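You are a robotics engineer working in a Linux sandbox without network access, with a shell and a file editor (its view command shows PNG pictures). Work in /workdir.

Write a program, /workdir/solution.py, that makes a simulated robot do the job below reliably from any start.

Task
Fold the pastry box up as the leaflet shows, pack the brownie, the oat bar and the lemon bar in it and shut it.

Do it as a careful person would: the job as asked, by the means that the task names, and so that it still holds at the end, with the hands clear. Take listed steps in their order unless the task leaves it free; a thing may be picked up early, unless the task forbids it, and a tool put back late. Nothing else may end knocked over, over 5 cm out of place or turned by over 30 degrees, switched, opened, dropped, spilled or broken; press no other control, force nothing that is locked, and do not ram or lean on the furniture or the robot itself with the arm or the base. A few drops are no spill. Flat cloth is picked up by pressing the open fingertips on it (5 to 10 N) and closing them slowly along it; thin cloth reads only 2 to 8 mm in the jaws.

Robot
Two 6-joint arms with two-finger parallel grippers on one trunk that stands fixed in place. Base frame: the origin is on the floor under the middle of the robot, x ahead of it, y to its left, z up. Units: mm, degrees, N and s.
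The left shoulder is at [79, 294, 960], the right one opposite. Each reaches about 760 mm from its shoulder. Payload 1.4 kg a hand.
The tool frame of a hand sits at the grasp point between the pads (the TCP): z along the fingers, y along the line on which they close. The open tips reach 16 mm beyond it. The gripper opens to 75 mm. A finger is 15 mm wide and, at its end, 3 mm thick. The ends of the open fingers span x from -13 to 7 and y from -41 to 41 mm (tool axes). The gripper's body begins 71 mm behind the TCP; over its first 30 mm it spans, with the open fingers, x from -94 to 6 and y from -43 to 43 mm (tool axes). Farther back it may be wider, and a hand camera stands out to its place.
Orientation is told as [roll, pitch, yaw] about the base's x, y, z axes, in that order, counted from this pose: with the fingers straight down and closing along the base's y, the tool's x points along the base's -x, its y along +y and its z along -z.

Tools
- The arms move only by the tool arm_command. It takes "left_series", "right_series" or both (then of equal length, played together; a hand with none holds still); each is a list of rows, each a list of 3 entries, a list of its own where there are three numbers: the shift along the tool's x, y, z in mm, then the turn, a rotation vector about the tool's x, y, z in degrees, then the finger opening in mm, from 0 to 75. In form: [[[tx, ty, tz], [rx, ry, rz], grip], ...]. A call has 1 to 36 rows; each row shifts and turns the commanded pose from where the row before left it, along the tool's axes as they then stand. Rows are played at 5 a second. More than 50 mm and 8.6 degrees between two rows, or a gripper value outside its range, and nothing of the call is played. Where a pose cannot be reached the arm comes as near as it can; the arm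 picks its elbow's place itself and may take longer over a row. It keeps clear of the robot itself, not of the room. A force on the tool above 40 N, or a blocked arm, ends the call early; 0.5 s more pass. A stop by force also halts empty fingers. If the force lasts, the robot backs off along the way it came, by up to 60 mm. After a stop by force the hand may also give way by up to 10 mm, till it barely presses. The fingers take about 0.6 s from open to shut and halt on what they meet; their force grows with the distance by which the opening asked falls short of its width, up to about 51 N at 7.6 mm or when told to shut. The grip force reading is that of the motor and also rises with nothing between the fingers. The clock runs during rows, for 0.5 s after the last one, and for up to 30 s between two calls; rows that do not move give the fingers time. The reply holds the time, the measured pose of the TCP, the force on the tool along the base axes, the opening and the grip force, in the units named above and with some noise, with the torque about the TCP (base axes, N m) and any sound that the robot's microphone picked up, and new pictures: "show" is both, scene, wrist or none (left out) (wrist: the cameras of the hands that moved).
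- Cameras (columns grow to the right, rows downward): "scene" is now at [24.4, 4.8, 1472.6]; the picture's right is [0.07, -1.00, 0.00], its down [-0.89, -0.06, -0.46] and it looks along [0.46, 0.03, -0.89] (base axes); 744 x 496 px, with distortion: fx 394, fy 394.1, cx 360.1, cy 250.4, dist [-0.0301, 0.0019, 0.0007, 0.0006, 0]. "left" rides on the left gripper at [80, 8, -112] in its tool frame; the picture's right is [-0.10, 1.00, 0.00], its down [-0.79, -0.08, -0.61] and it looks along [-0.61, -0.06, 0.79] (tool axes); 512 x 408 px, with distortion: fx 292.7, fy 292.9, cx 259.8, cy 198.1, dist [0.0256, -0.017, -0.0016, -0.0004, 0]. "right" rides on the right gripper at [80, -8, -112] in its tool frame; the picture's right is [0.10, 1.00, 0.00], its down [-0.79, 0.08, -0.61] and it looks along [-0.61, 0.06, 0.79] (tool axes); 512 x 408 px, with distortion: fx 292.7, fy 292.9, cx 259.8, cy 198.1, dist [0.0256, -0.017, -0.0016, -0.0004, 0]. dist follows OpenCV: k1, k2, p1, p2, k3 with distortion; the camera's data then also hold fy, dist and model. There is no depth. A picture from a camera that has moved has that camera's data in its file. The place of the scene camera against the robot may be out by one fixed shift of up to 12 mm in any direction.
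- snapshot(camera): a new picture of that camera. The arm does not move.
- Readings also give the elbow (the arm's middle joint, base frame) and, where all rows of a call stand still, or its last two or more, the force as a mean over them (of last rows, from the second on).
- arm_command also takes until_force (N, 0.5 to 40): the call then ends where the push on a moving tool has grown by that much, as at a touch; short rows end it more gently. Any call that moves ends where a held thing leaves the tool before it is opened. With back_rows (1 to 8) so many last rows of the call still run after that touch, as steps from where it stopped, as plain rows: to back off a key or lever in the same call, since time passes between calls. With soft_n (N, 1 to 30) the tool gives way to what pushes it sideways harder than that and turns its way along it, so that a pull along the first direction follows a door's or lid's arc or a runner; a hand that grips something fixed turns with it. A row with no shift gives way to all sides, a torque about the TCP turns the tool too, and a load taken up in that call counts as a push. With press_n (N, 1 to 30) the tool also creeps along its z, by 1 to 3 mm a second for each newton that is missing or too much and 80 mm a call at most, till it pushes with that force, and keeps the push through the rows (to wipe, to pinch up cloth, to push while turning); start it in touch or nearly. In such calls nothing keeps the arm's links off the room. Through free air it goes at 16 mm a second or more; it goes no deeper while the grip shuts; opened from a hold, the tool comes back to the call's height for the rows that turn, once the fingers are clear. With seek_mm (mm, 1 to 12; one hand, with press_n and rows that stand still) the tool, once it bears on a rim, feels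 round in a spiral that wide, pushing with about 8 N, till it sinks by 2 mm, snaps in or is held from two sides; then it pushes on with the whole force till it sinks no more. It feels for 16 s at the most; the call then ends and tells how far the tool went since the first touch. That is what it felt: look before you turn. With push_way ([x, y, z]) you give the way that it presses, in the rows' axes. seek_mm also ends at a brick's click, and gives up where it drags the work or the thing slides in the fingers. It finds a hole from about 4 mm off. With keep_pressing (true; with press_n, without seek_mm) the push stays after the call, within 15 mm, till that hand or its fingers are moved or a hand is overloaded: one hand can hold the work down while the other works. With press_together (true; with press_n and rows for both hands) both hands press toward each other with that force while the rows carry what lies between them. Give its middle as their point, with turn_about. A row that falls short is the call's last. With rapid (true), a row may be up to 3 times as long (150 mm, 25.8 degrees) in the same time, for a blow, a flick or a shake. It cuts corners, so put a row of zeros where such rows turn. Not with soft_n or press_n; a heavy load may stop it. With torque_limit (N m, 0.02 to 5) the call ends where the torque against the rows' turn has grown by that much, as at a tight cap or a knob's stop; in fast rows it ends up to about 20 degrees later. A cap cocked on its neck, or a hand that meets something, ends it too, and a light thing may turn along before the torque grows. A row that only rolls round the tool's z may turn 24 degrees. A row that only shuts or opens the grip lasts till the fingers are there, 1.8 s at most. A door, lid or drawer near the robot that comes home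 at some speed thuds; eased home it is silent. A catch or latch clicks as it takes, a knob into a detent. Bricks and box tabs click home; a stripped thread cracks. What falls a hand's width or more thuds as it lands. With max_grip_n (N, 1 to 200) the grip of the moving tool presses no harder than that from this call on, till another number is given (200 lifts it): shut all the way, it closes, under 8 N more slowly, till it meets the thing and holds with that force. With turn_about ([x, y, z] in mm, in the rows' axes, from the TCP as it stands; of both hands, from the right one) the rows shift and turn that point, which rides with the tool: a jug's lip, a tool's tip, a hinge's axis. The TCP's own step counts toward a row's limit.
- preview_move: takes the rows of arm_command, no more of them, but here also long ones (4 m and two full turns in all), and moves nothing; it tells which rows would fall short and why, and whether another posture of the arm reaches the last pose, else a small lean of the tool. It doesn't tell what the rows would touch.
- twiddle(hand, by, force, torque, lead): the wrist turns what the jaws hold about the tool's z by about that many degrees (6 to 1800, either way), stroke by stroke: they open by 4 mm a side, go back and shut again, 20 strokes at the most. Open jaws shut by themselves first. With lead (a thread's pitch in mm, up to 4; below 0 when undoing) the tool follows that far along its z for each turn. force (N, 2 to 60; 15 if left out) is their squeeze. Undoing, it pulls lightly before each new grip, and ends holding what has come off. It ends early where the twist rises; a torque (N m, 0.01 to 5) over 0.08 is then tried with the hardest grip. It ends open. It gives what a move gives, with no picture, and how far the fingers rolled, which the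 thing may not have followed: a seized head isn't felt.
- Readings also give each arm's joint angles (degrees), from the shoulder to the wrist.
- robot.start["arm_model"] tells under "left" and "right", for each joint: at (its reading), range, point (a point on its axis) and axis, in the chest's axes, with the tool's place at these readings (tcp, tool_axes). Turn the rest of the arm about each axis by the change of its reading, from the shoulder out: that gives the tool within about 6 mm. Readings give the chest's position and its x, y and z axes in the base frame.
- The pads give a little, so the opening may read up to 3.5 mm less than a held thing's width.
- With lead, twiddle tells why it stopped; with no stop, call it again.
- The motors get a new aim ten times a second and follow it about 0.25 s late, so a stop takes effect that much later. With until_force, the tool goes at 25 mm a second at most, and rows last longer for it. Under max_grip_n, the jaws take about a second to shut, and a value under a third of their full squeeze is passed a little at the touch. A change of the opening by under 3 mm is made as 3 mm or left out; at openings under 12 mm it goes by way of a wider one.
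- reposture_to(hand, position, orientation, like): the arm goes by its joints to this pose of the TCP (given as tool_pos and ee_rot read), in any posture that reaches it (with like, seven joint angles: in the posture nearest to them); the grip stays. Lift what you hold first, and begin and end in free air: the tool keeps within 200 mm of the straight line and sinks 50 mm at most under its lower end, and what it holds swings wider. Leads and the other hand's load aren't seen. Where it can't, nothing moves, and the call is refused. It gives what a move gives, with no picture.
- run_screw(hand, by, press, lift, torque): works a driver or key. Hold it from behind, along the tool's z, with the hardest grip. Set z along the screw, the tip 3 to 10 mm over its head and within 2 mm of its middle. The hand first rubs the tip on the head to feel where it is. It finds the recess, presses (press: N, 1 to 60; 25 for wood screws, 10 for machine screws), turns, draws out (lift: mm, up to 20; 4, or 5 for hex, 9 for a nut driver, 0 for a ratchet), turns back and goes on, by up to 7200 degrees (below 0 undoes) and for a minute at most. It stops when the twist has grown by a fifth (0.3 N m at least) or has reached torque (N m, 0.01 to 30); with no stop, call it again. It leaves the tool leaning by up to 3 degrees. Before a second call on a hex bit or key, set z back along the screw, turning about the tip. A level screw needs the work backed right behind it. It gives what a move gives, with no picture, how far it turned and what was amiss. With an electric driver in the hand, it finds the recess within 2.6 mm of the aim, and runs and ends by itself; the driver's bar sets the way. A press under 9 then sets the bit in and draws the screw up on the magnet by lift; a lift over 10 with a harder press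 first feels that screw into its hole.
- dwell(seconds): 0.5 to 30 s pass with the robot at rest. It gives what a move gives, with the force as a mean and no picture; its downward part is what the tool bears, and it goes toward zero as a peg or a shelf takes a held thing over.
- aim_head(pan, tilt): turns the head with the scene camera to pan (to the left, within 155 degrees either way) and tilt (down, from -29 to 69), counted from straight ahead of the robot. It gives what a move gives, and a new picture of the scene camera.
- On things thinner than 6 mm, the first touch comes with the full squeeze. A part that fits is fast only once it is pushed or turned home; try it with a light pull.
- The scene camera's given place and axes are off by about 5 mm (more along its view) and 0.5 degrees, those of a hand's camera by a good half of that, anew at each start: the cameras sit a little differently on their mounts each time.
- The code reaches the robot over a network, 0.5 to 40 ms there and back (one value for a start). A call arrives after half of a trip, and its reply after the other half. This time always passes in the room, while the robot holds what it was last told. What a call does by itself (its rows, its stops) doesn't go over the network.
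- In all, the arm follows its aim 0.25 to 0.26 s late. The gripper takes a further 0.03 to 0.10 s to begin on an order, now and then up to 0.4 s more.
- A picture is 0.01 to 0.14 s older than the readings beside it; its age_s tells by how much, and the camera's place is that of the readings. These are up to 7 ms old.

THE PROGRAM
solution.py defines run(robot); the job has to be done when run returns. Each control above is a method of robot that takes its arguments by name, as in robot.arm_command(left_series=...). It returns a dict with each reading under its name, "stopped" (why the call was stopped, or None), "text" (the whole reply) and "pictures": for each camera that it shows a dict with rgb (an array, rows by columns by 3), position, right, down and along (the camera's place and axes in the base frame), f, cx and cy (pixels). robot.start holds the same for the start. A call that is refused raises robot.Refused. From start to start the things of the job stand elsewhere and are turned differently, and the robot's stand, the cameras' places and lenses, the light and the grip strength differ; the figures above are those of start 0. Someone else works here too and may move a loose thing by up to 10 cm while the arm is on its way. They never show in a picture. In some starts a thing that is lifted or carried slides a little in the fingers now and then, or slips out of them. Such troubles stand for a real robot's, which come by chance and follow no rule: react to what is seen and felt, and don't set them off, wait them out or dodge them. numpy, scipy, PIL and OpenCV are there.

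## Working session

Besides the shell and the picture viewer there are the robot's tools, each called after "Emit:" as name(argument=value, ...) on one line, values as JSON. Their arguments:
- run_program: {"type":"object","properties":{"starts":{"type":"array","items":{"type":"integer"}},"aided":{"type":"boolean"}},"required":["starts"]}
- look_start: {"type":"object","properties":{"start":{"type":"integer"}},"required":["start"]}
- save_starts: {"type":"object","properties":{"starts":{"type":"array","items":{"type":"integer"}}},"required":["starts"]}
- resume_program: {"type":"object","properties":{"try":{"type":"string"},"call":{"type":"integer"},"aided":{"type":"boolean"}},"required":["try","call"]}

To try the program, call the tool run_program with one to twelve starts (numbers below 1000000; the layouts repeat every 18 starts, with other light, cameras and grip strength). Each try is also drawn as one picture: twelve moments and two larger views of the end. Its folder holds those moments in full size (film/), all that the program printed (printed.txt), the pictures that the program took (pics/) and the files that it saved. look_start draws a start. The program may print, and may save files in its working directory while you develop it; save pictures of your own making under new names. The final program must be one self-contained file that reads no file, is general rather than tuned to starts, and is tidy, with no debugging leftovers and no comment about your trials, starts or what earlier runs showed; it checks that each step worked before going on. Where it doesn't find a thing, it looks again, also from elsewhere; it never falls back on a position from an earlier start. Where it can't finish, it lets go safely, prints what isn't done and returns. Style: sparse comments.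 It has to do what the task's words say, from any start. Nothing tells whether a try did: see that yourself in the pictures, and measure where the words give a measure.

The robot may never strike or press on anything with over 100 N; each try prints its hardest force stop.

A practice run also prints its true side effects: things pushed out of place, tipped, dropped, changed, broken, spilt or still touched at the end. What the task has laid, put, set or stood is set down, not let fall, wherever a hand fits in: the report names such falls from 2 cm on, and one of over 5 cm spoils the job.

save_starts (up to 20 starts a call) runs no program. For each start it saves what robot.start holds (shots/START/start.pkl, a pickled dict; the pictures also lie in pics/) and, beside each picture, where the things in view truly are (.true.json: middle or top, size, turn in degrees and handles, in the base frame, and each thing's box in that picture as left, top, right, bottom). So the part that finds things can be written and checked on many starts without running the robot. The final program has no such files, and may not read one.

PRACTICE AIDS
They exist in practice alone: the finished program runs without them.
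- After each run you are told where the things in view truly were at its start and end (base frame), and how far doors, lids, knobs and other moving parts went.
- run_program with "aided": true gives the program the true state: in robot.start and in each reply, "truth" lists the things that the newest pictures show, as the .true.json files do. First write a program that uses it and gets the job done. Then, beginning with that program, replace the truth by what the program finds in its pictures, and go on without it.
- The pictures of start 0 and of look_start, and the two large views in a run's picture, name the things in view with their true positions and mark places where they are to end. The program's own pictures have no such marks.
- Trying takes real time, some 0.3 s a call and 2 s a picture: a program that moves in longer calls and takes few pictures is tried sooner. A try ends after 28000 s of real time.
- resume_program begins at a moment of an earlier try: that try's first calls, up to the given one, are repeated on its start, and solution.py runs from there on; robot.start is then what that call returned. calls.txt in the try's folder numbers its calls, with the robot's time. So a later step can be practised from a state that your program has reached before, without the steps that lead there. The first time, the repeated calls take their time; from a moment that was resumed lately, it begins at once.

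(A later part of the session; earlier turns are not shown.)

```bash
cd /workdir && cat src/i_plan.py
```

```text
# ---------------------------------------------------------------- choosing how and where to work

def jaws(inner, lean, opening, flip, skew=0):
    """In a crease's frame: a hand across it with the inner fingertip at inner, leaning in over the base."""
    return frame(inner) @ turn(X, lean) @ move(0, opening / 2, 0) @ attitude(90 + 90 * flip) @ turn(Y, skew) @ frame(-TIP)


def inner_tip(opening, flip):
    return TIP + vec(0, flip * (opening / 2 + 1.5), 0)


def by_faces(x, y, way, flip, skew=0):
    """In a panel's frame: a hand that holds it by its faces, the fingers pointing that way."""
    return move(x, y, 0) @ turn(Z, way) @ turn(Y, 90) @ turn(Z, 90 * flip) @ turn(Y, skew) @ frame(-TIP)


def ramp(force, rows, more=0):
    return np.minimum(np.arange(1, rows + more + 1) / rows, 1)[:, None] * force


FRONT = turn(Z, 180)
SLANTS = np.array([(0, 0), (0, 50), (0, -50), (15, 0), (15, 45), (15, -45), (30, 0), (42, 0)], float)


def finger_on(side, P, slant):
    """Shut fingers with their toe on P; slant holds their pitch and how far the hand is swung off the arm's line."""
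    return tip_at(P, heading(side, P) + slant[..., 1], slant[..., 0], point=TOE)


class Step:
    """Something that one hand does to the box, while a helper may hold it.

    Each option has a cost and a few telling poses in the box frame; shape gives the box's angles at these.
    """
    helper, bearing = None, vec(0, 0, 0)

    def sketch(self, options, cost, poses, openings, shape, touch):
        self.options, self.cost, self.poses, self.openings = options, np.ravel(cost), poses, np.array(openings, float)
        self.shape, self.touch = shape, touch

    def swept(self):
        """Points that the raised card passes through."""
        size = self.poses.shape[:2]
        P = np.vstack([surface({name: np.broadcast_to(angle, size)[i, k] for name, angle in self.shape.items()}, 36)
                       for i in (0, -1) for k in range(size[1])])
        return np.unique(P[P[:, 2] > 15].round(), axis=0)


class Finger:
    """A helper that holds the box down with a fingertip on one of the spots."""
    opening, touch = 0, ()

    def __init__(self, angles, x, y):
        self.shape, self.spots = dict(angles), lattice(x, y, CARD)
        self.cost = (norm(self.spots - self.spots[0])[:, None] / 40 + SLANTS[:, 0] / 15).ravel()

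    def poses(self, side, boxes):
        return back_off(finger_on(side, apply(boxes, self.spots)[:, :, None], SLANTS).reshape(len(boxes), -1, 1, 4, 4), (25, 0))

    def take(self, job, side, option):
        job.press(side, self.poses(side, job.box[None])[0, option, 1], 18)
        job.follow()

    def leave(self, job, side):
        job.go(side, up(vec(2, 8)) @ job.pose(side))
        job.withdraw(side, 22)


class WallGrip:
    """A helper that holds the locked tray by its front wall."""
    opening, touch = 16, ('front', 'top', 'inner', 'near front ear', 'far front ear')
    options = combinations((0, 35, -35), (1, -1), (0, 15, -15, 30, -30))
    cost = abs(options[:, 0]) / 15 + abs(options[:, 2]) / 6

    def __init__(self, shape):
        along, flip, skew = self.options.T
        self.shape, self.grips = shape, FRONT @ jaws(vec(along, 88.7, 28), 0, 9.5, flip, skew)

    def poses(self, side, boxes):
        return boxes[:, None, None] @ tipped(self.shape.get('tilt', 0)) @ self.grips[:, None]

    def take(self, job, side, option):
        T = job.box @ self.grips[option]
        job.approach(side, T, 30, 45)
        job.go(side, T, [0] * 4, max_grip_n=200)
        job.busy[side] = join(T)
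        job.note('wall', job.opening(side))
        if not 6 < job.opening(side) < 13:
            raise Failed('missed the front wall')

    def leave(self, job, side):
        job.set_grip(side, 26)
        job.withdraw(side, 45)
        job.angles = {**job.angles, 'grips': job.angles['grips'] + 1}


class Planner(Carrier):
    """Picks hands, options and the box's place for the steps, and moves the box there."""
    doubted = ()

    def rate(self, step, boxes, breadth=1):
        """For each place of the box: the margin of the best choice, its cost, hand and option, and the helper's option."""
        each, choices, places = np.arange(len(boxes)), [], boxes[:, None, None]
        P = apply(boxes, step.swept)
        room = np.min([CHEST.distance(P).min(-1) - 4, self.room_gap(P, 0) - 8, self.inland(apply(boxes, step.bearing)) - 15], 0)
        for side, costs in zip(SIDE, step.cost + self.whim((2, len(step.cost)))):
            margins = self.margin(side, places @ step.poses, step.openings, places, step.shape, step.touch).min(-1)
            margins = np.minimum(margins, room.clip(None, ROOMY)[:, None])
            for option in np.argsort(costs - margins - 50 * (margins > 0))[:, :breadth if step.helper else 1].T:
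                margin, cost, hold = margins[each, option], costs[option], np.zeros(len(boxes), int)
                live = margin > 0
                if step.helper and live.any():
                    busy = self.hands[side].spheres(boxes[live, None] @ step.poses[option[live]], step.openings)
                    gap, hold[live] = self.rate_helper(OTHER[side], step.helper, boxes[live], busy)
                    margin[live], cost[live] = np.minimum(margin[live], gap), cost[live] + step.helper.cost[hold[live]]
                choices.append((margin, cost, np.full(len(boxes), side), option, hold))
        best = np.argmax([margin - cost + 50 * (margin > 0) for margin, cost, *_ in choices], 0)
        return [np.array(column)[best, each] for column in zip(*choices)]

    def rate_helper(self, side, helper, boxes, busy):
        """For each box, the margin of the helper's best option while the other arm takes up the busy spheres, and that option."""
        T = helper.poses(side, boxes)
        margin = self.margin(side, T, helper.opening, boxes[:, None, None], helper.shape, helper.touch).min(-1)
        i, j = np.nonzero(margin > 0)
        S = self.hands[side].spheres(T[i, j], helper.opening)
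        for k in range(busy.shape[1]):
            margin[i, j] = np.minimum(margin[i, j], arm_gap(S[:, min(k, S.shape[1] - 1)], busy[i, k]) - ARMS_APART)
        best = (np.minimum(margin, ROOMY) - helper.cost - self.whim(len(helper.cost)) + 50 * (margin > 0)).argmax(1)
        return margin[np.arange(len(boxes)), best], best

    def can(self, step):
        return self.rate(step, self.box[None], 3)[0][0] > 1

    def box_margin(self, boxes):
        """How well the box keeps on the table and clear of the other things."""
        P = apply(boxes, surface(self.angles))
        inland = self.inland(apply(boxes, vec(0, (0, 80), 0))).min(-1)
        return np.min([self.room_gap(P, 0) - 8, self.cake_gap(P, 0) - 10, CHEST.distance(P).min(-1) - 12, inland - 35], 0)

    @contextlib.contextmanager
    def without_cakes(self):
        cakes, self.cakes = self.cakes, {}
        try:
            yield cakes
        finally:
            self.cakes = cakes

    def best_place(self, steps):
        """The place for the box that suits the first step and as many of the next as may be; cakes can be moved."""
        rng = np.random.default_rng(1 + self.setbacks)
        boxes = join(self.box, on_table(*rng.uniform((230, -200, -25), (560, 260, 85), (6000, 3)).T))
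        with self.without_cakes() as cakes:
            least = np.minimum(self.box_margin(boxes) + 8, ROOMY)
            P = apply(boxes, surface(self.angles, 60))
            liking = rng.uniform(0, 4, len(boxes)) + 6 * (np.arange(len(boxes)) == 0)
            liking -= sum(3 * (cake_block(name, T).distance(P).min(-1) < 30) for name, T in cakes.items())
            passed = 0
            for step in steps:
                order = np.argsort(-least - liking)[:(least > (8 if passed else 2)).sum()]
                margins = np.zeros(0)
                while len(margins) < len(order) and (margins > 15).sum() < (40 if step.helper else 300):
                    margins = np.r_[margins, self.rate(step, boxes[order[len(margins):len(margins) + 60]])[0]]
                if not (margins > (8 if passed else 3)).any():
                    break
                order, passed = order[:len(margins)], passed + 1
                boxes, least, liking = boxes[order], np.minimum(least[order], margins), liking[order]
        self.note('place', passed, len(steps), least.max(), (least > 8).sum(), boxes[(least + liking).argmax()])
        if not passed:
            raise Failed(f'found no place to fold the {steps[0].name}')
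        return boxes[(least + liking).argmax()]

    def box_way(self, goal):
        """Poses for the box on its way to the goal, 5 mm apart."""
        def travel(d):
            return norm(d * (1, 1, 4))

        start = vec(*origin(self.box)[:2], yaw_of(self.box))
        end = vec(*origin(goal)[:2], start[2] + wrap(yaw_of(goal) - start[2]))
        way, margins = self.find_way(start, end, lambda x: self.box_margin(on_table(*np.moveaxis(x, -1, 0))), travel, vec(30, 30, 10))
        return join(self.box, on_table(*self.paced(way, margins, travel, 5).T))

    def clear_way(self, goal, spare):
        """Parks the cakes that lie on the box's way, or within spare of its goal."""
        def in_way(name):
            gaps = cake_block(name, self.cakes[name]).distance(way * (1, 1, 0) + TABLE * Z).min(-1)
            return gaps[0] < spare or gaps.min() < min(14, gaps[-1] - 3)

        with self.without_cakes():
            way = apply(self.box_way(goal)[::-4], surface(self.angles, 48))
        for _ in range(6):
            name = next(filter(in_way, self.nearest_first()), None)
            if name is None:
                return
            self.park(name, way.reshape(-1, 3)[::3])

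    def slide(self, goal):
        """Drags the blank toward the goal with a fingertip of each hand, as far as they reach."""
        boxes = self.box_way(goal)
        flat = lattice((-125, -60, 0, 60, 125), (-190, -125, -60, 0, 60, 125, 190, 250, 310), CARD)
        eye = vec(0, 50, 1e5)
        flat = flat[abs(card_distance(eye, unit(flat - eye), self.angles) - norm(flat - eye)) < 0.5]
        while len(boxes) > 1:
            keys = boxes[np.linspace(0, len(boxes) - 1, 6).astype(int)]
            picks = []
            for side in SIDE:
                T = finger_on(side, np.swapaxes(apply(keys, flat), 0, 1)[:, None], SLANTS[:, None])
                margin = np.minimum(self.margin(side, T, 0, keys, self.angles), self.inland(apply(T, TOE)) - 10)
                margin = margin.min(-1).clip(None, 15) - SLANTS[:, 0] / 12
                spot = np.flatnonzero(margin.max(1) > 2)
                slant = margin[spot].argmax(1)
                picks.append((flat[spot], SLANTS[slant], margin[spot, slant], self.hands[side].spheres(T[spot, slant], 0)))
            (a, _, room_a, arm_a), (b, _, room_b, arm_b) = picks
            if len(a) and len(b):
                room = np.minimum(np.minimum(room_a[:, None], room_b), arm_gap(arm_a[:, None], arm_b).min(-1) - ARMS_APART)
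                score = room + np.minimum(norm(a[:, None] - b), 300) / 20 - 100 * (room < 2) + self.whim(room.shape)
                if score.max() > 0:
                    break
            boxes = boxes[:len(boxes) * 2 // 3]
        else:
            raise Failed('found no hold to slide the box by')
        paths = {}
        for side, (spots, slants, _, _), i in zip(SIDE, picks, np.unravel_index(score.argmax(), score.shape)):
            paths[side] = finger_on(side, apply(boxes, spots[i]), slants[i])
        self.note('slide', len(boxes), boxes[-1], room.flat[score.argmax()])
        for side in SIDE:
            self.stand_aside(side, avoid=self.hands[OTHER[side]].spheres(paths[OTHER[side]][:1], 0))
        for side in SIDE:
            self.press(side, paths[side][0], 8)
        self.make_sure('right')
        self.box = boxes[-1]
        self.rub(paths)
        for side in SIDE:
            self.withdraw(side, 30)
        self.observe()

    def rub(self, paths):
        """Takes pressing fingertips along their paths, pushing on as hard as it takes for them to keep up."""
        ways = {side: unit(np.gradient(apply(path, TOE), axis=0) + 1e-9) for side, path in paths.items()}
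        push, last = dict.fromkeys(SIDE, 4.0), len(paths['left']) - 1
        for rows in np.array_split(np.arange(last + 1), last // 6 + 1) + [[last] * 3] * 4:
            for side in SIDE:
                borne = self.reading[side + '_ft_force'][2]
                paths[side] = up(0.15 * (borne - np.clip(borne, 6, 16))) @ paths[side]
            self.play({side: self.hands[side].leaning(paths[side][rows], push[side] * ways[side][rows] - 8 * Z, TOE) for side in SIDE})
            lags = {side: (apply(paths[side][rows[-1]], TOE) - apply(self.pose(side), TOE)) @ ways[side][rows[-1]] for side in SIDE}
            push = {side: np.clip(push[side] + 0.22 * lags[side], 0, 11) for side in SIDE}
            if rows[-1] == last and max(lags.values()) < 2.5:
                break
        self.note('rubbed', push, lags)
        self.play({side: join(self.hands[side].leaning(path[-1], -4 * Z, TOE), up(vec(0, 6)) @ path[-1]) for side, path in paths.items()})

    def drag(self, goal):
        """Drags the locked tray toward the goal by its front wall, as far as one hand reaches."""
        boxes, grip, best = self.box_way(goal), WallGrip(self.angles), []
        for side in SIDE:
            margin = self.margin(side, grip.poses(side, boxes)[:, :, 0], 16, boxes[:, None], self.angles, grip.touch)
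            least = np.minimum.accumulate(margin)
            count = (least > 3).sum(0)
            score = 5 * count + np.minimum(least[count - 1, np.arange(len(count))], 15) - grip.cost
            best.append((score.max(), side, score.argmax(), count[score.argmax()]))
        _, side, option, count = max(best)
        if count < 2:
            raise Failed('found no hold to drag the box by')
        path = boxes[:count] @ grip.grips[option]
        self.note('drag', side, count, len(boxes), boxes[count - 1])
        self.stand_aside(OTHER[side], avoid=self.hands[side].spheres(path[::4], 16))
        grip.take(self, side, option)
        self.box, self.busy[side] = boxes[count - 1], None
        self.go(side, join(path, path[-1]))
        grip.leave(self, side)
        self.observe()

    def approach(self, side, T, opening, distance=30, check=True):
        """Flies a hand to a place behind T, makes sure that the box is still there, and goes in along the fingers."""
        self.fly(side, back_off(T, distance), opening)
        if check:
            self.make_sure(side)
        self.busy[side] = None
        self.go(side, back_off(T, [d for d in (70, 55, 42, 30, 20, 13, 8, 4, 1.5, 0) if d < distance]))

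    def press(self, side, T, force):
        self.approach(side, T, 0, 25, check=False)
        self.go(side, T, force=ramp(-force * Z, 5, 1), point=TOE)
        if apply(self.pose(side), TOE)[2] > apply(T, TOE)[2] + 7:
            raise Failed('the fingertip met something on its way down')

    def place_for(self, steps):
        """Moves the box until the first step can be done, and as many of the next as may be."""
        goal = self.best_place(steps)
        for _ in range(5):
            distance, angle = apart(self.box, goal)
            there = distance < 20 and angle < 6
            if there and self.calibrated_at is not None and max(apart(self.box, self.calibrated_at) * vec(1, 3)) > 80:
                self.calibrated_at = None
                with contextlib.suppress(Failed):
                    self.calibrate(5, 0)
            if there and self.can(steps[0]):
                return
            with self.without_cakes():
                cramped = there and self.can(steps[0])
            self.clear_way(goal, 110 if cramped else 25)
            if not cramped:
                (self.drag if locked(self.angles) else self.slide)(goal)
        raise Failed('could not move the box into reach')

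    def perform(self, step):
        (margin,), _, (side,), (option,), (hold,) = self.rate(step, self.box[None], 3)
        self.note(type(step).__name__, step.name, side, step.options[option], margin)
        other, self.doubted = OTHER[side], step.touch
        if step.helper:
            self.stand_aside(side, avoid=self.hands[other].spheres(step.helper.poses(other, self.box[None])[0, hold], 0))
            step.helper.take(self, other, hold)
        else:
            self.stand_aside(other, avoid=self.hands[side].spheres(self.box @ step.poses[option], step.openings))
        loose = step.do(self, side, *step.options[option])
        views = [self.look(side)]
        if other in self.busy:
            step.helper.leave(self, other)
        self.observe(loose, views)
        self.doubted = ()
```

```bash
cd /workdir && cat src/k_lid.py src/l_run.py
```

```text
# ---------------------------------------------------------------- the lid

PUSHERS = combinations((0, 40, -40), (1, -1), (0, 12, -12, 24, -24, 36, -36, 48, -48))


def pusher(option, shape, lean, r, off=0):
    """Shut fingers against the lid's outside, r from its hinge, coming from behind."""
    along, flip, skew = option
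    return jaws(origin(unfold(shape)['lid'] @ move(along, r, -CARD / 2 - off)), -lean, 0, flip, skew)


def lid_angle(angles):
    return angles.get('back', 0) + angles.get('lid', 0)


class Raise(Step):
    """Tips the tray so that a finger gets under the lid, and stands the back wall and the lid up."""
    name = 'back wall'
    # Tilt, then the back wall and the lid as the finger would have them, and its lean.
    KEYS = np.array([(45, -22, -14, 66), (45, -8, -4, 66), (20, 22, 6, 66), (0, 52, 13, 63), (0, 90, 24, 55), (0, 28, 5, 60)])

    def __init__(self, angles):
        self.after, self.r = {**angles, 'back': 34, 'lid': 7}, 152 if angles.get('flap', 0) > 25 else 200
        self.tipped = {**angles, 'tilt': 45, 'back': angles.get('back', 0) - 9, 'lid': angles.get('lid', 0) - 5}
        tilt, back, lid, lean = self.KEYS[[0, 0, 2, 3, 4, 5]].T
        poses = back_off(pusher(PUSHERS.T[..., None], {'tilt': tilt, 'back': back, 'lid': lid}, lean, self.r), (30, 0, 0, 0, 0, 12))
        shape = {**angles, 'tilt': tilt, 'back': np.r_[[self.tipped['back']] * 2, back[2:5], 34],
                 'lid': np.r_[[self.tipped['lid']] * 2, lid[2:5], 7]}
        self.helper = WallGrip(shape)
        self.sketch(PUSHERS, abs(PUSHERS[:, 0]) / 20 + abs(PUSHERS[:, 2]) / 6, poses, [0] * 6, shape, LID_PANELS)

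    def do(self, job, side, *option):
        other = OTHER[side]
        grip = inv(job.box) @ job.hands[other].aim

        def pose(tilt, back, lid, lean):
            return job.box @ pusher(option, {'tilt': tilt, 'back': back, 'lid': lid}, lean, self.r)

        job.stand_aside(side, card=apply(job.box, self.swept))
        job.go(other, job.box @ tipped(np.linspace(0, 45, 18)) @ grip)
        job.angles = self.tipped
        job.approach(side, pose(*self.KEYS[0]), 0, check=False)
        keys = through(self.KEYS[:5], (5, 12, 10, 14))
        job.play({side: pose(*keys), other: job.box @ tipped(keys[0]) @ grip})
        job.angles = self.after
        job.wait(8)
        job.go(side, pose(*through(self.KEYS[[4, 3, 5]], 8)))
        job.withdraw(side, 12)
        return {'back': 12, 'lid': 3}


class Wing(Step):
    """Takes a wing of the raised lid by its faces, from the lid's end, and turns it in."""

    def __init__(self, angles, name):
        self.name, self.before, self.start = name, dict(angles), angles.get(name, 0)
        self.after = {**angles, name: 84}
        self.helper = WallGrip({**angles, 'tilt': vec(0, 24)})
        options = combinations((0, 12, 24), (0, 12, -12, 24), (150, 140))
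        tilt, skew, top = options.T[..., None]
        turned = self.start + (top - self.start) * (0, 0, 0.5, 1)
        self.sketch(options, tilt / 6 + abs(skew) / 4 + (150 - top), back_off(self.pose(tilt, skew, turned), (55, 0, 0, 0)), (60, 60, 3, 3),
                    {**angles, name: turned, 'tilt': tilt, 'flap': angles.get('flap', 0) - vec(0, 0, 0, 35)}, [name, 'lid', 'flap'])

    def pose(self, tilt, skew, angle):
        s = outward(self.name)
        return unfold({**self.before, 'tilt': tilt, self.name: angle})[self.name] @ by_faces(144 * s, 32, 90 + 90 * s, s, skew)

    def do(self, job, side, tilt, skew, top):
        other = OTHER[side]
        angles = np.linspace(self.start, top, int((top - self.start) / 5) + 2)
        path = job.box @ self.pose(tilt, skew, angles)
        tipping = job.box @ tipped(np.linspace(0, tilt, 10)) @ inv(job.box) @ job.hands[other].aim
        job.go(other, tipping)
        job.angles['tilt'] = tilt
        job.approach(side, path[0], 60, 55, check=False)
        bend(job, side, path, self.name)
        job.angles[self.name] = max(kept(top) - 3, self.start)
        job.go(side, path[angles > kept(top) - 6][::-1])
        job.set_grip(side, 30)
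        job.withdraw(side, 55)
        job.go(other, tipping[::-1])
        del job.angles['tilt']
        return {self.name: 6, 'back': 4}


class Flap(Step):
    """Takes the flap by its faces and bends it over, letting the lid down as far as the arm needs."""
    name, TOP = 'flap', 152

    def __init__(self, angles):
        self.before, self.start = dict(angles), angles.get('flap', 0)
        self.helper, self.after = WallGrip(self.before), {**angles, 'flap': 88, 'back': 4, 'lid': 3}
        options = combinations((0, 30, -30), (1, -1), (0, 12, -12, 24, -24), (0, 0.3, 0.6))
        along, flip, skew, share = options.T[..., None]
        turned = vec(self.start, self.start, max(self.start, 60), self.TOP, 88)
        shape = self.folds(turned, share)
        self.sketch(options, abs(along) / 20 + abs(skew) / 4 + 4 * share, back_off(self.pose(along, flip, skew, shape), (60, 0, 0, 0, 50)),
                    (60, 60, 3, 3, 30), shape, ['flap'])

    def folds(self, angle, share):
        left = 1 - (1 - share) * np.minimum((angle - self.start) / 60, 1)
        return {**self.before, 'flap': angle, 'back': left * self.before['back'], 'lid': left * self.before['lid']}

    def pose(self, along, flip, skew, shape):
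        return unfold(shape)['flap'] @ by_faces(along, 15, -90, flip, skew)

    def do(self, job, side, along, flip, skew, share):
        angles = np.linspace(self.start, self.TOP, 40)
        path = job.box @ self.pose(along, flip, skew, self.folds(angles, share))
        job.approach(side, path[0], 60, 60)
        bend(job, side, path, 'flap', -Z * np.maximum(angles[:, None] - 70, 0) / 30)
        job.go(side, path[angles > 85][::-1])
        job.angles = {**self.after, 'back': 5 + share * self.before['back']}
        job.set_grip(side, 30)
        job.withdraw(side, 50)
        return {'back': 8, 'flap': 6}


class Tucker:
    """A helper that holds the front wall down with a fingertip, and then pushes the flap in behind it."""
    opening, touch = 0, ('flap', 'front', 'top', 'inner')
    options = combinations((0, 30, -30), (1, -1), (0, 15, -15, 30, -30))
    cost = abs(options[:, 0]) / 15 + abs(options[:, 2]) / 6

    def __init__(self, shape):
        self.shape, self.option = shape, None

    @staticmethod
    def on_wall(option):
        along, flip, skew = option
        return FRONT @ jaws(vec(along, 92.5, 57), -32, 0, flip, skew)

    @staticmethod
    def on_flap(option, lid, flap):
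        along, flip, skew = option
        P = origin(unfold({'back': 90, 'lid': lid, 'flap': flap})['flap'] @ move(-along, 28, -CARD))
        return FRONT @ jaws(apply(FRONT, P), -45, 0, flip, skew)

    def poses(self, side, boxes):
        option = self.options.T[..., None]
        return boxes[:, None, None] @ join(back_off(self.on_wall(option), (25, 0, 0)), back_off(self.on_flap(option, vec(65, 78, 78), vec(89, 105, 105)), (0, 0, 50)))

    def take(self, job, side, option):
        self.option = self.options[option]
        T = job.box @ self.on_wall(self.option)
        job.approach(side, T, 0, 25)
        job.go(side, T, force=ramp(-6 * Z, 4, 1))


class Close(Step):
    """Pushes the lid over from behind while the helper tucks the flap in, and presses it down."""
    name, bearing = 'lid', vec(0, -30, 0)

    def __init__(self, angles):
        back, lid = angles['back'], angles['lid']
        self.after = {**angles, 'back': 90, 'lid': 90, 'flap': 90}
        # The back wall, the lid, and the finger's lean, distance from the hinge and distance off the lid.
        self.keys = np.array([(back, lid, 66, 150, 18), (max(back, 60), max(lid, 15), 66, 150, 0), (90, max(lid, 30), 55, 140, 0),
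                              (90, 55, 48, 130, 0), (90, 65, 45, 130, 0), (90, 78, 45, 130, 0), (90, 90, 35, 130, 0)])
        keys = self.keys[[0, 0, 2, 4, 5, 6]].T
        shape = {**angles, 'back': keys[0], 'lid': keys[1]}
        self.helper = Tucker(shape)
        self.sketch(PUSHERS, abs(PUSHERS[:, 0]) / 15 + abs(PUSHERS[:, 2]) / 6, back_off(self.pose(PUSHERS.T[..., None], *keys), (38, 0, 0, 0, 0, 0)),
                    [0] * 6, shape, LID_PANELS)

    def pose(self, option, back, lid, lean, r, off=0):
        return pusher(option, {'back': back, 'lid': lid}, lean, r, off)

    def do(self, job, side, *option):
        other, tucker = OTHER[side], self.helper

        def pose(*keys):
            return job.box @ self.pose(option, *keys)

        def tucking(lid, flap):
            return job.box @ tucker.on_flap(tucker.option, lid, flap)

        job.approach(side, pose(*self.keys[0]), 0, 38, check=False)
        job.go(side, pose(*through(self.keys[:4], 10)))
        wall, flap = tucker.on_wall(tucker.option), job.angles['flap']
        job.go(other, join(job.box @ move(0, vec(0, 0, -15), vec(0, 3, 8)) @ wall, tucking(55, flap - 29), tucking(55, flap - 29)))
        lid, flap = through([(55, flap - 29), (64, flap - 19), (65, flap), (70, 105), (78, 105)], (6, 5, 7, 8))
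        job.play({side: pose(90, lid, np.interp(lid, (55, 64), (48, 45)), 130), other: tucking(lid, flap)})
        job.go(other, back_off(tucking(78, 105), (4, 8)))
        job.withdraw(other, 45)
        for keys in np.array_split(through(self.keys[5:], 14), 3, axis=1):
            job.go(side, pose(*keys))
            lag = (origin(job.pose(side)) - origin(job.hands[side].aim))[2]
            job.note('closing', keys[1, -1], lag)
            if lag > 6:
                break
        else:
            job.go(side, pose(*self.keys[-1]), force=ramp(-10 * Z, 4))
            job.wait(3)
            job.angles = self.after
        job.go(side, up(np.arange(0, 60, 4)) @ job.hands[side].true(read_pose(job.reading, side)))
        job.withdraw(side, 20)
        return {'lid': 8, 'back': 4}


def remaining(angles, shift=0):
    """The leaflet's steps that are still to be done; shift changes the order among like ones."""
    steps = []

    def due(name, least):
        return angles.get(name, 0) < least

    def add(kind, *name):
        nonlocal angles
        if kind in (Wing, Flap, Close) and lid_angle(angles) < 30:
            add(Raise)
        if kind is not Seat and angles.get('grips', 0) >= (1 if kind is Close else 3):
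            add(Seat)
        steps.append(kind(angles, *name))
        angles = steps[-1].after

    def rolled(names):
        return names[shift % len(names):] + names[:shift % len(names)]

    if not locked(angles):
        for name in rolled(SIDES):
            if due(name, 29):
                add(Pinch, name)
            if due(name, 72):
                add(Fold, name)
        if due('inner', 31) and due('front', 20):
            add(Pinch, 'inner')
        for name in rolled(EARS):
            if due(name, 80):
                add(Ear, name)
        if due('front', 20):
            add(Lift)
        add(Lock)
    for name in rolled(WINGS):
        if due(name, 70):
            add(Wing, name)
    if due('flap', 70):
        add(Flap)
    if due('lid', 84) or due('back', 80):
        add(Close)
    return steps
# ---------------------------------------------------------------- the job

class Job(Planner):
    def advance(self):
        """Does the next thing; tells whether there was any."""
        steps = remaining(self.angles)
        if not steps:
            return False
        if self.missing():
            self.seek_cakes()
        step = next((s for s in (remaining(self.angles, shift)[0] for shift in range(4)) if self.can(s)), None)
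        if step is None:
            self.place_for(steps)
        elif isinstance(step, Close) and self.cakes:
            self.pack(self.nearest_first()[0])
        else:
            self.perform(step)
        return True

    def unload(self):
        """Puts a cake that is still in the hand back, or else down where it is."""
        side, name, grip = self.load
        self.wait(1)
        if self.holds_cake():
            with contextlib.suppress(Failed):
                return self.set_down(self.cakes[name])
        if self.holds_cake():
            height = origin(self.pose(side) @ inv(grip))[2] - TABLE
            with contextlib.suppress(Failed):
                self.go(side, up(-np.linspace(0, height, 20)) @ self.pose(side), until_force=8)
        self.load, self.cakes[name] = None, self.pose(side) @ inv(grip)
        self.lose(name)

    def let_go(self):
        """Sets down what the hands hold and draws them out, the working hand before its helper."""
        if self.load:
            self.unload()
        for side, way in reversed(list(self.busy.items())):
            with contextlib.suppress(Failed):
                if way is None:
                    self.go(side, self.pose(side))
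                else:
                    i = np.argmin(sum(apart(way, self.pose(side))))
                    self.go(side, join(line(self.hands[side].aim, way[i], 6, 3), way[i // 2:i + 1][::-1]))
            with contextlib.suppress(Failed):
                self.set_grip(side, max(self.opening(side) + 16, 36) if self.opening(side) > 0.8 else 0, 4, max_grip_n=200)
                self.withdraw(side, 55)
        self.busy = {}
        self.angles = {**self.angles, 'tilt': 0}

    def recover(self):
        self.let_go()
        fixed = WALLS if locked(self.angles) else ()
        self.observe({name: 12 for name in self.doubted if name not in fixed})
        self.doubted = ()

    def work(self):
        self.survey()
        troubles, upset = 0, False
        for _ in range(90):
            try:
                if upset:
                    self.recover()
                upset = False
                if not self.advance():
                    return
                self.setbacks = 0
            except Failed as trouble:
                self.note('TROUBLE', trouble)
                troubles, self.setbacks, upset = troubles + 1, self.setbacks + 1, True
                if troubles > 12:
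                    raise
        raise Failed('it takes too many attempts')


def run(robot):
    job = Job(robot)
    try:
        job.work()
    except (Failed, robot.Refused) as trouble:
        with contextlib.suppress(robot.Refused):
            job.let_go()
        undone = [step.name for step in remaining(job.angles)] + [name for name in CAKES if name not in job.packed]
        print(f'Gave up, as {trouble}. Not folded or packed:', ', '.join(undone))
```

```bash
cd /workdir && cat src/g_survey.py
```

```text
# ---------------------------------------------------------------- calibration on the flat blank

def finger_tip(view, guess):
    """The pixel of a dark fingertip that points up in the picture, in front of the card."""
    u, v = np.round(guess).astype(int)
    patch = cv2.GaussianBlur(view.rgb[v - 22:v + 30, u - 26:u + 27, 0].astype(np.float32), (0, 0), 0.6)
    bright, dark = np.median(patch[:20]), np.percentile(patch[-10:], 8)
    if dark > 0.65 * bright:
        return None
    cover = np.clip((bright - patch) / (bright - dark), 0, 1)
    solid = cv2.morphologyEx((cover > 0.5).astype(np.uint8), cv2.MORPH_OPEN, np.ones((3, 3), np.uint8))
    _, labels = cv2.connectedComponents(solid)
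    low = labels[-1][labels[-1] > 0]
    if not len(low):
        return None
    finger = labels == np.bincount(low).argmax()
    top = np.flatnonzero(finger.any(1))[0]
    cover *= cv2.dilate(finger.astype(np.uint8), np.ones((5, 5), np.uint8))
    width = cover.sum(1)
    if not 4 < top < 38 or width[top + 3] > 12:
        return None
    row = np.interp(2.5, np.maximum.accumulate(width[top - 3:top + 4]), np.arange(top - 3, top + 4))
    rows = slice(top, top + 3)
    column = (cover[rows] * np.arange(53)).sum() / cover[rows].sum()
    return vec(u - 26 + column, v - 22 + row)


def see_tips(hand, view, T, opening):
    """Fingertips that stand out against the card; T is the camera's pose in the box frame."""
    seen = []
    for point in [vec(6, 0, 16)] if opening < 4 else [vec(6, s * (opening / 2 + 0.9), 16) for s in (1, -1)]:
        guess = view.pixels(point, hand.lens)
        pixel = finger_tip(view, guess)
        around = view.rays(guess + lattice((-28, 0, 28), (-24, 0, 28))[:, :2], T)
        if pixel is not None and np.isfinite(card_distance(origin(T), around, {})).sum() > 7:
            seen.append((view, point, pixel))
    return seen


def fit_arm(hand):
    """Fits the arm's errors to its shots (read pose, camera's pose, whitening) and tips (view, point, pixel)."""
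    if not hand.shots:
        return np.inf
    read, seen, whiten = (np.array(column) for column in zip(*hand.shots))

    def errors(x):
        hand.adopt(x)
        poses = whiten @ twist(inv(seen) @ hand.true(read) @ hand.mount)[..., None]
        pixels = [(view.pixels(point, hand.mount) - pixel) / 0.8 for view, point, pixel in hand.tips]
        return np.concatenate([poses.ravel(), *pixels, x / hand.SPREAD])

    fit = least_squares(errors, hand.errors, loss='soft_l1', f_scale=3, x_scale=hand.SPREAD, max_nfev=10)
    hand.adopt(fit.x)
    return np.median(abs(fit.fun[:6 * len(read)]))


class Moved(Failed):
    pass


class Surveyor(Mover):
    """Finds the things in the room and calibrates the cameras and arms on the blank."""
    lost_at = vec(550, 0, TABLE)

    def survey(self):
        views = [self.view('scene')]
        rests = {'left': tip_at(vec(250, 380, 950), 15), 'right': tip_at(vec(200, -170, 950), 43)}
        for side in SIDE:
            self.fly(side, rests[side], 0)
        views = [self.turn_head(pan, 58) for pan in (40, 0)][::-1] + views
        self.eye = views[0].T
        for _ in range(3):
            self.map_room(views)
            self.clear_view(self.workspace())
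            views = [self.look('scene')] + views
            if self.calibrate_head(views[0]):
                break
        else:
            raise Failed('could not find the blank')
        self.map_room(views)
        self.calibrate(8, 4)
        self.anchor([self.look('scene')] + views)
        self.calibrated_at = self.box

    def workspace(self):
        return apply(self.table, lattice(np.arange(-350, 541, 45), np.arange(20, 440, 45)))

    def clear_view(self, points):
        points = points[~CHEST.hides(origin(self.eye), points)]
        for side in SIDE:
            if side not in self.busy and len(points):
                self.stand_aside(side, points)

    def map_room(self, views):
        for view in views:
            view.T = self.head_shift @ view.told @ self.head_error
        self.box, self.last_view = find_box(views, {}), views[0]
        plan = Plan(views)
        self.table, self.grey = find_table(plan, self.box)
        self.leaflet = find_leaflet(plan, origin(views[0].T), self.table, self.grey)
        self.blocks = furniture(self.table) + [leaflet_block(self.leaflet)]
        self.cakes = {}
        self.see_cakes(views)

    def card_on_ray(self, view, P):
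        """How far beyond each point the view's ray through it meets the card."""
        eye, P = apply(inv(self.box), origin(view.T)), apply(inv(self.box), P)
        return card_distance(eye, unit(P - eye), self.angles) - norm(P - eye)

    def missing(self):
        return [name for name in CAKES if name not in self.cakes and name not in self.packed]

    def see_cakes(self, views):
        """Forgets the cakes that the first view shows to be gone, and looks for all that are missing."""
        def in_tray(P):
            return (abs(apply(inv(self.box), P)[..., :2]) < 85).all(-1)

        def possible(P):
            Q = apply(inv(self.table), P)
            ok = (abs(Q[..., 0]) < TABLE_SIZE[0] / 2) & (Q[..., 1] > 0) & (Q[..., 1] < 520) | in_tray(P)
            ok &= ~self.blocks[-1].hides(origin(views[0].T), P, 10)
            ok[ok] = self.card_on_ray(views[0], P[ok]) > 0
            return ok

        for name, T in self.all_cakes().items():
            now, shown, seen = self.trace(views[0], name, self.grey, T, (5, 5, 10))
            if seen > 0.6 and (shown < 0.4 * seen or apart(now, T)[0] > 14):
                self.note('gone', name, now, shown, seen)
                self.lose(name)
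        for name in self.missing():
            view, guess = spot_cake(views, name, self.grey, possible)
            T, shown, seen = self.trace(view, name, self.grey, guess, (8, 8, 50))
            self.note('cake', name, T, shown, seen)
            if shown < max(0.3, 0.45 * seen):
                continue
            if in_tray(origin(T)) and locked(self.angles):
                self.packed[name] = inv(self.box) @ up(CARD) @ T
            else:
                self.cakes[name] = T

    def trace(self, view, name, grey, guess, spread):
        return fit_cake(view, name, grey, guess, spread, lambda P: self.card_on_ray(view, P) < 0)

    def lose(self, name):
        self.lost_at = origin(self.all_cakes()[name])
        (self.cakes if name in self.cakes else self.packed).pop(name)

    def seek_cakes(self):
        """Looks round for cakes that are missing, first where one was lost, then where the arms have hidden the table."""
        points = self.workspace()
        points = points[~CHEST.hides(origin(self.eye), points, 10)]
        unseen = np.ones(len(points), bool)
        for attempt, pan in enumerate((0, 0, 35, -35, 0)):
            if self.missing():
                near = unseen & (norm(points - self.lost_at) < 160)
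                wanted = near if attempt < 2 and near.any() else unseen
                self.clear_view(points[wanted] if wanted.any() else points)
                view = self.turn_head(pan, 58)
                self.see_cakes([view])
                unseen &= ~view.sees(points)
        self.turn_head(0, 58)
        if self.missing():
            raise Failed(f'cannot find the {self.missing()[0]}')

    def observe(self, loose=None, views=()):
        """Finds the box anew, with the loose angles (name: how far off it may be); views are hand pictures of it."""
        box = self.box
        for attempt in range(4):
            self.clear_view(apply(box, surface(self.angles, 60)) if attempt < 2 else self.workspace())
            views = [self.look('scene'), *(views if attempt == 0 else ())]
            if attempt:
                box = find_box(views, self.angles, self.box)
            angles = self.angles
            for name, spread in (loose or {}).items():
                angles = best_angles(views, box, angles, name, spread)
            box, angles, agree, expected = fit_box(views, box, angles, loose, reaches=(12, 8, 5, 3, 3))
            self.note('observe', box, {n: angles[n] for n in loose or {}}, agree, expected, views)
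            if agree > max(40, 0.55 * expected):
                self.box, self.angles, self.last_view = box, angles, views[0]
                self.see_cakes(views[:1])
                return
        raise Failed('lost sight of the box')

    def compare(self):
        """A new view, the box's shift since it was last seen, and how many edge points that both show agree now and agreed then."""
        view = self.look('scene')
        views = copy.copy(view), copy.copy(self.last_view)
        views[0].arms = views[1].arms = view.arms + self.last_view.arms
        (now, _, agree, _), (then, _, expected, _) = map(self.check, views)
        return view, now @ inv(then), agree, expected

    def check(self, view):
        return fit_box([view], self.box, self.angles, spread=(4, 4, 1), reaches=(8, 5, 3, 3))

    def follow(self):
        """Takes in a small shift of the box, as a pressing finger may make."""
        view, shift, agree, expected = self.compare()
        self.note('follow', *apart(shift @ self.box, self.box), agree, expected)
        if agree > max(80, 0.75 * expected):
            self.box, self.last_view = shift @ self.box, view

    def make_sure(self, side):
        """Raises if the box is no longer where it was last seen; where the arms hide it, that hand's camera tells."""
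        _, shift, agree, expected = self.compare()
        distance, angle = apart(shift @ self.box, self.box)
        moved = agree < 0.5 * expected or distance > 3 or angle > 1.2
        self.note('sure', distance, angle, agree, expected)
        if expected < 40:
            _, _, agree, expected = self.check(self.look(side))
            self.note('sure by hand', agree, expected)
            moved = agree < 0.25 * expected - 8
        if moved:
            raise Moved('the box has been moved')

    def calibrate_head(self, view):
        """Fits the scene camera's error and the blank's place to one picture of the blank."""
        box = find_box([view], {})
        T, whiten, count = locate_camera(view, inv(box) @ view.T, {}, (4, 3))

        def errors(x):
            seen = box @ move(x[0], x[1], 0) @ turn(Z, x[2]) @ T
            return np.r_[whiten @ twist(inv(seen) @ view.told @ nudge(x[3:])), x[3:] / (7, 7, 9, 0.5, 0.5, 0.5)]

        if count >= 120:
            self.head_error = nudge(least_squares(errors, np.zeros(9)).x[3:])
        return count >= 120

    def calibration_poses(self, side, count):
        """Free poses from which the hand's camera sees much of the blank, as different as may be."""
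        hand = self.hands[side]
        x, y = combinations((-50, 0, 50), range(-150, 231, 55)).T[..., None]
        swivel, pitch, roll, height = np.array([(0, 0, 0, 70), (55, 0, 0, 70), (-55, 0, 0, 70), (0, 35, 0, 70), (30, 10, 28, 70),
                                                (-30, 10, -28, 70), (0, 18, 0, 85), (35, 25, -20, 85), (-35, 25, 20, 85),
                                                (0, 38, 0, 150), (25, 35, -15, 150), (-25, 35, 15, 150)]).T
        centre = apply(self.box, vec(x, y, 0))
        R = attitude(heading(side, centre) + swivel, pitch, roll)
        ray = apply(R, vec(-0.35, 0, 0.94))
        camera = centre + ray * ((height + 120) / ray[..., 2])[..., None]
        T = (frame(camera) @ R @ move(-80, 0, 112))[centre[:, 0, 0] > 215].reshape(-1, 4, 4)
        T = T[(self.margin(side, T, 75, tips=True) > 24) & (hand.joints(T)[:, 1] > -20)]
        q = hand.joints(T) * (2, 2, 1, 1, 1, 0.5)
        far = norm(origin(T) - origin(self.box)) / 5 + (T[:, 2, 3] - TABLE) / 3
        chosen = list(far.argsort()[:1])
        while len(chosen) < min(count, len(T)):
            chosen.append((norm(q[:, None] - q[chosen]).min(1) - 0.5 * far).argmax())
        return T[sorted(set(chosen), key=lambda i: q[i, 5])]

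    def calibrate(self, count, tips):
        """Takes so many pictures of the blank with each hand and fits the arm to all that it has taken."""
        for side in SIDE:
            hand = self.hands[side]
            for attempt in range(4):
                earlier, before = list(hand.shots), self.box
                misfit = self.take_shots(side, count + attempt)
                self.observe()
                distance, angle = apart(before, self.box)
                self.note('calibrated', side, len(hand.shots), len(hand.tips), misfit, hand.errors)
                if distance > 1.5 or angle > 0.4 or misfit > 1.2:
                    hand.shots = earlier
                    hand.adopt(0 * hand.errors)
                    fit_arm(hand)
                elif len(hand.shots) - len(earlier) > count / 2 and len(hand.tips) >= tips:
                    break
            else:
                raise Failed(f'could not calibrate the {side} arm')

    def take_shots(self, side, count):
        hand, misfit = self.hands[side], np.inf
        poses = self.calibration_poses(side, count)
        self.stand_aside(OTHER[side], avoid=hand.spheres(poses, 75))
        for i, pose in enumerate(poses[self.free_margin(side, poses, 75) > 12]):
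            self.fly(side, pose, 75 * (i % 2))
            view = self.look(side)
            guesses = [(0, 0)] if hand.shots else [(0, 0), (4, 0), (-4, 0), (0, 4), (0, -4)]
            T, whiten, points = max((locate_camera(view, inv(self.box) @ view.T @ turn(X, a) @ turn(Y, b), self.angles) for a, b in guesses),
                                    key=lambda found: found[2])
            if points >= 60:
                hand.shots.append((view.read, self.box @ T, whiten))
                hand.tips += see_tips(hand, view, T, self.opening(side))
                misfit = fit_arm(hand)
        return misfit

    def anchor(self, views):
        """Moves the scene camera's frame onto the robot's, as the arms tell it."""
        shift = np.mean([hand.errors[10:12] for hand in self.hands.values()], 0)
        self.head_shift = move(*-shift, 0)
        for hand in self.hands.values():
            hand.adopt(np.r_[hand.errors[:10], hand.errors[10:12] - shift, hand.errors[12:]])
            hand.shots = [(read, self.head_shift @ seen, whiten) for read, seen, whiten in hand.shots]
        self.map_room(views)

    def note(self, *words):
        pass
```

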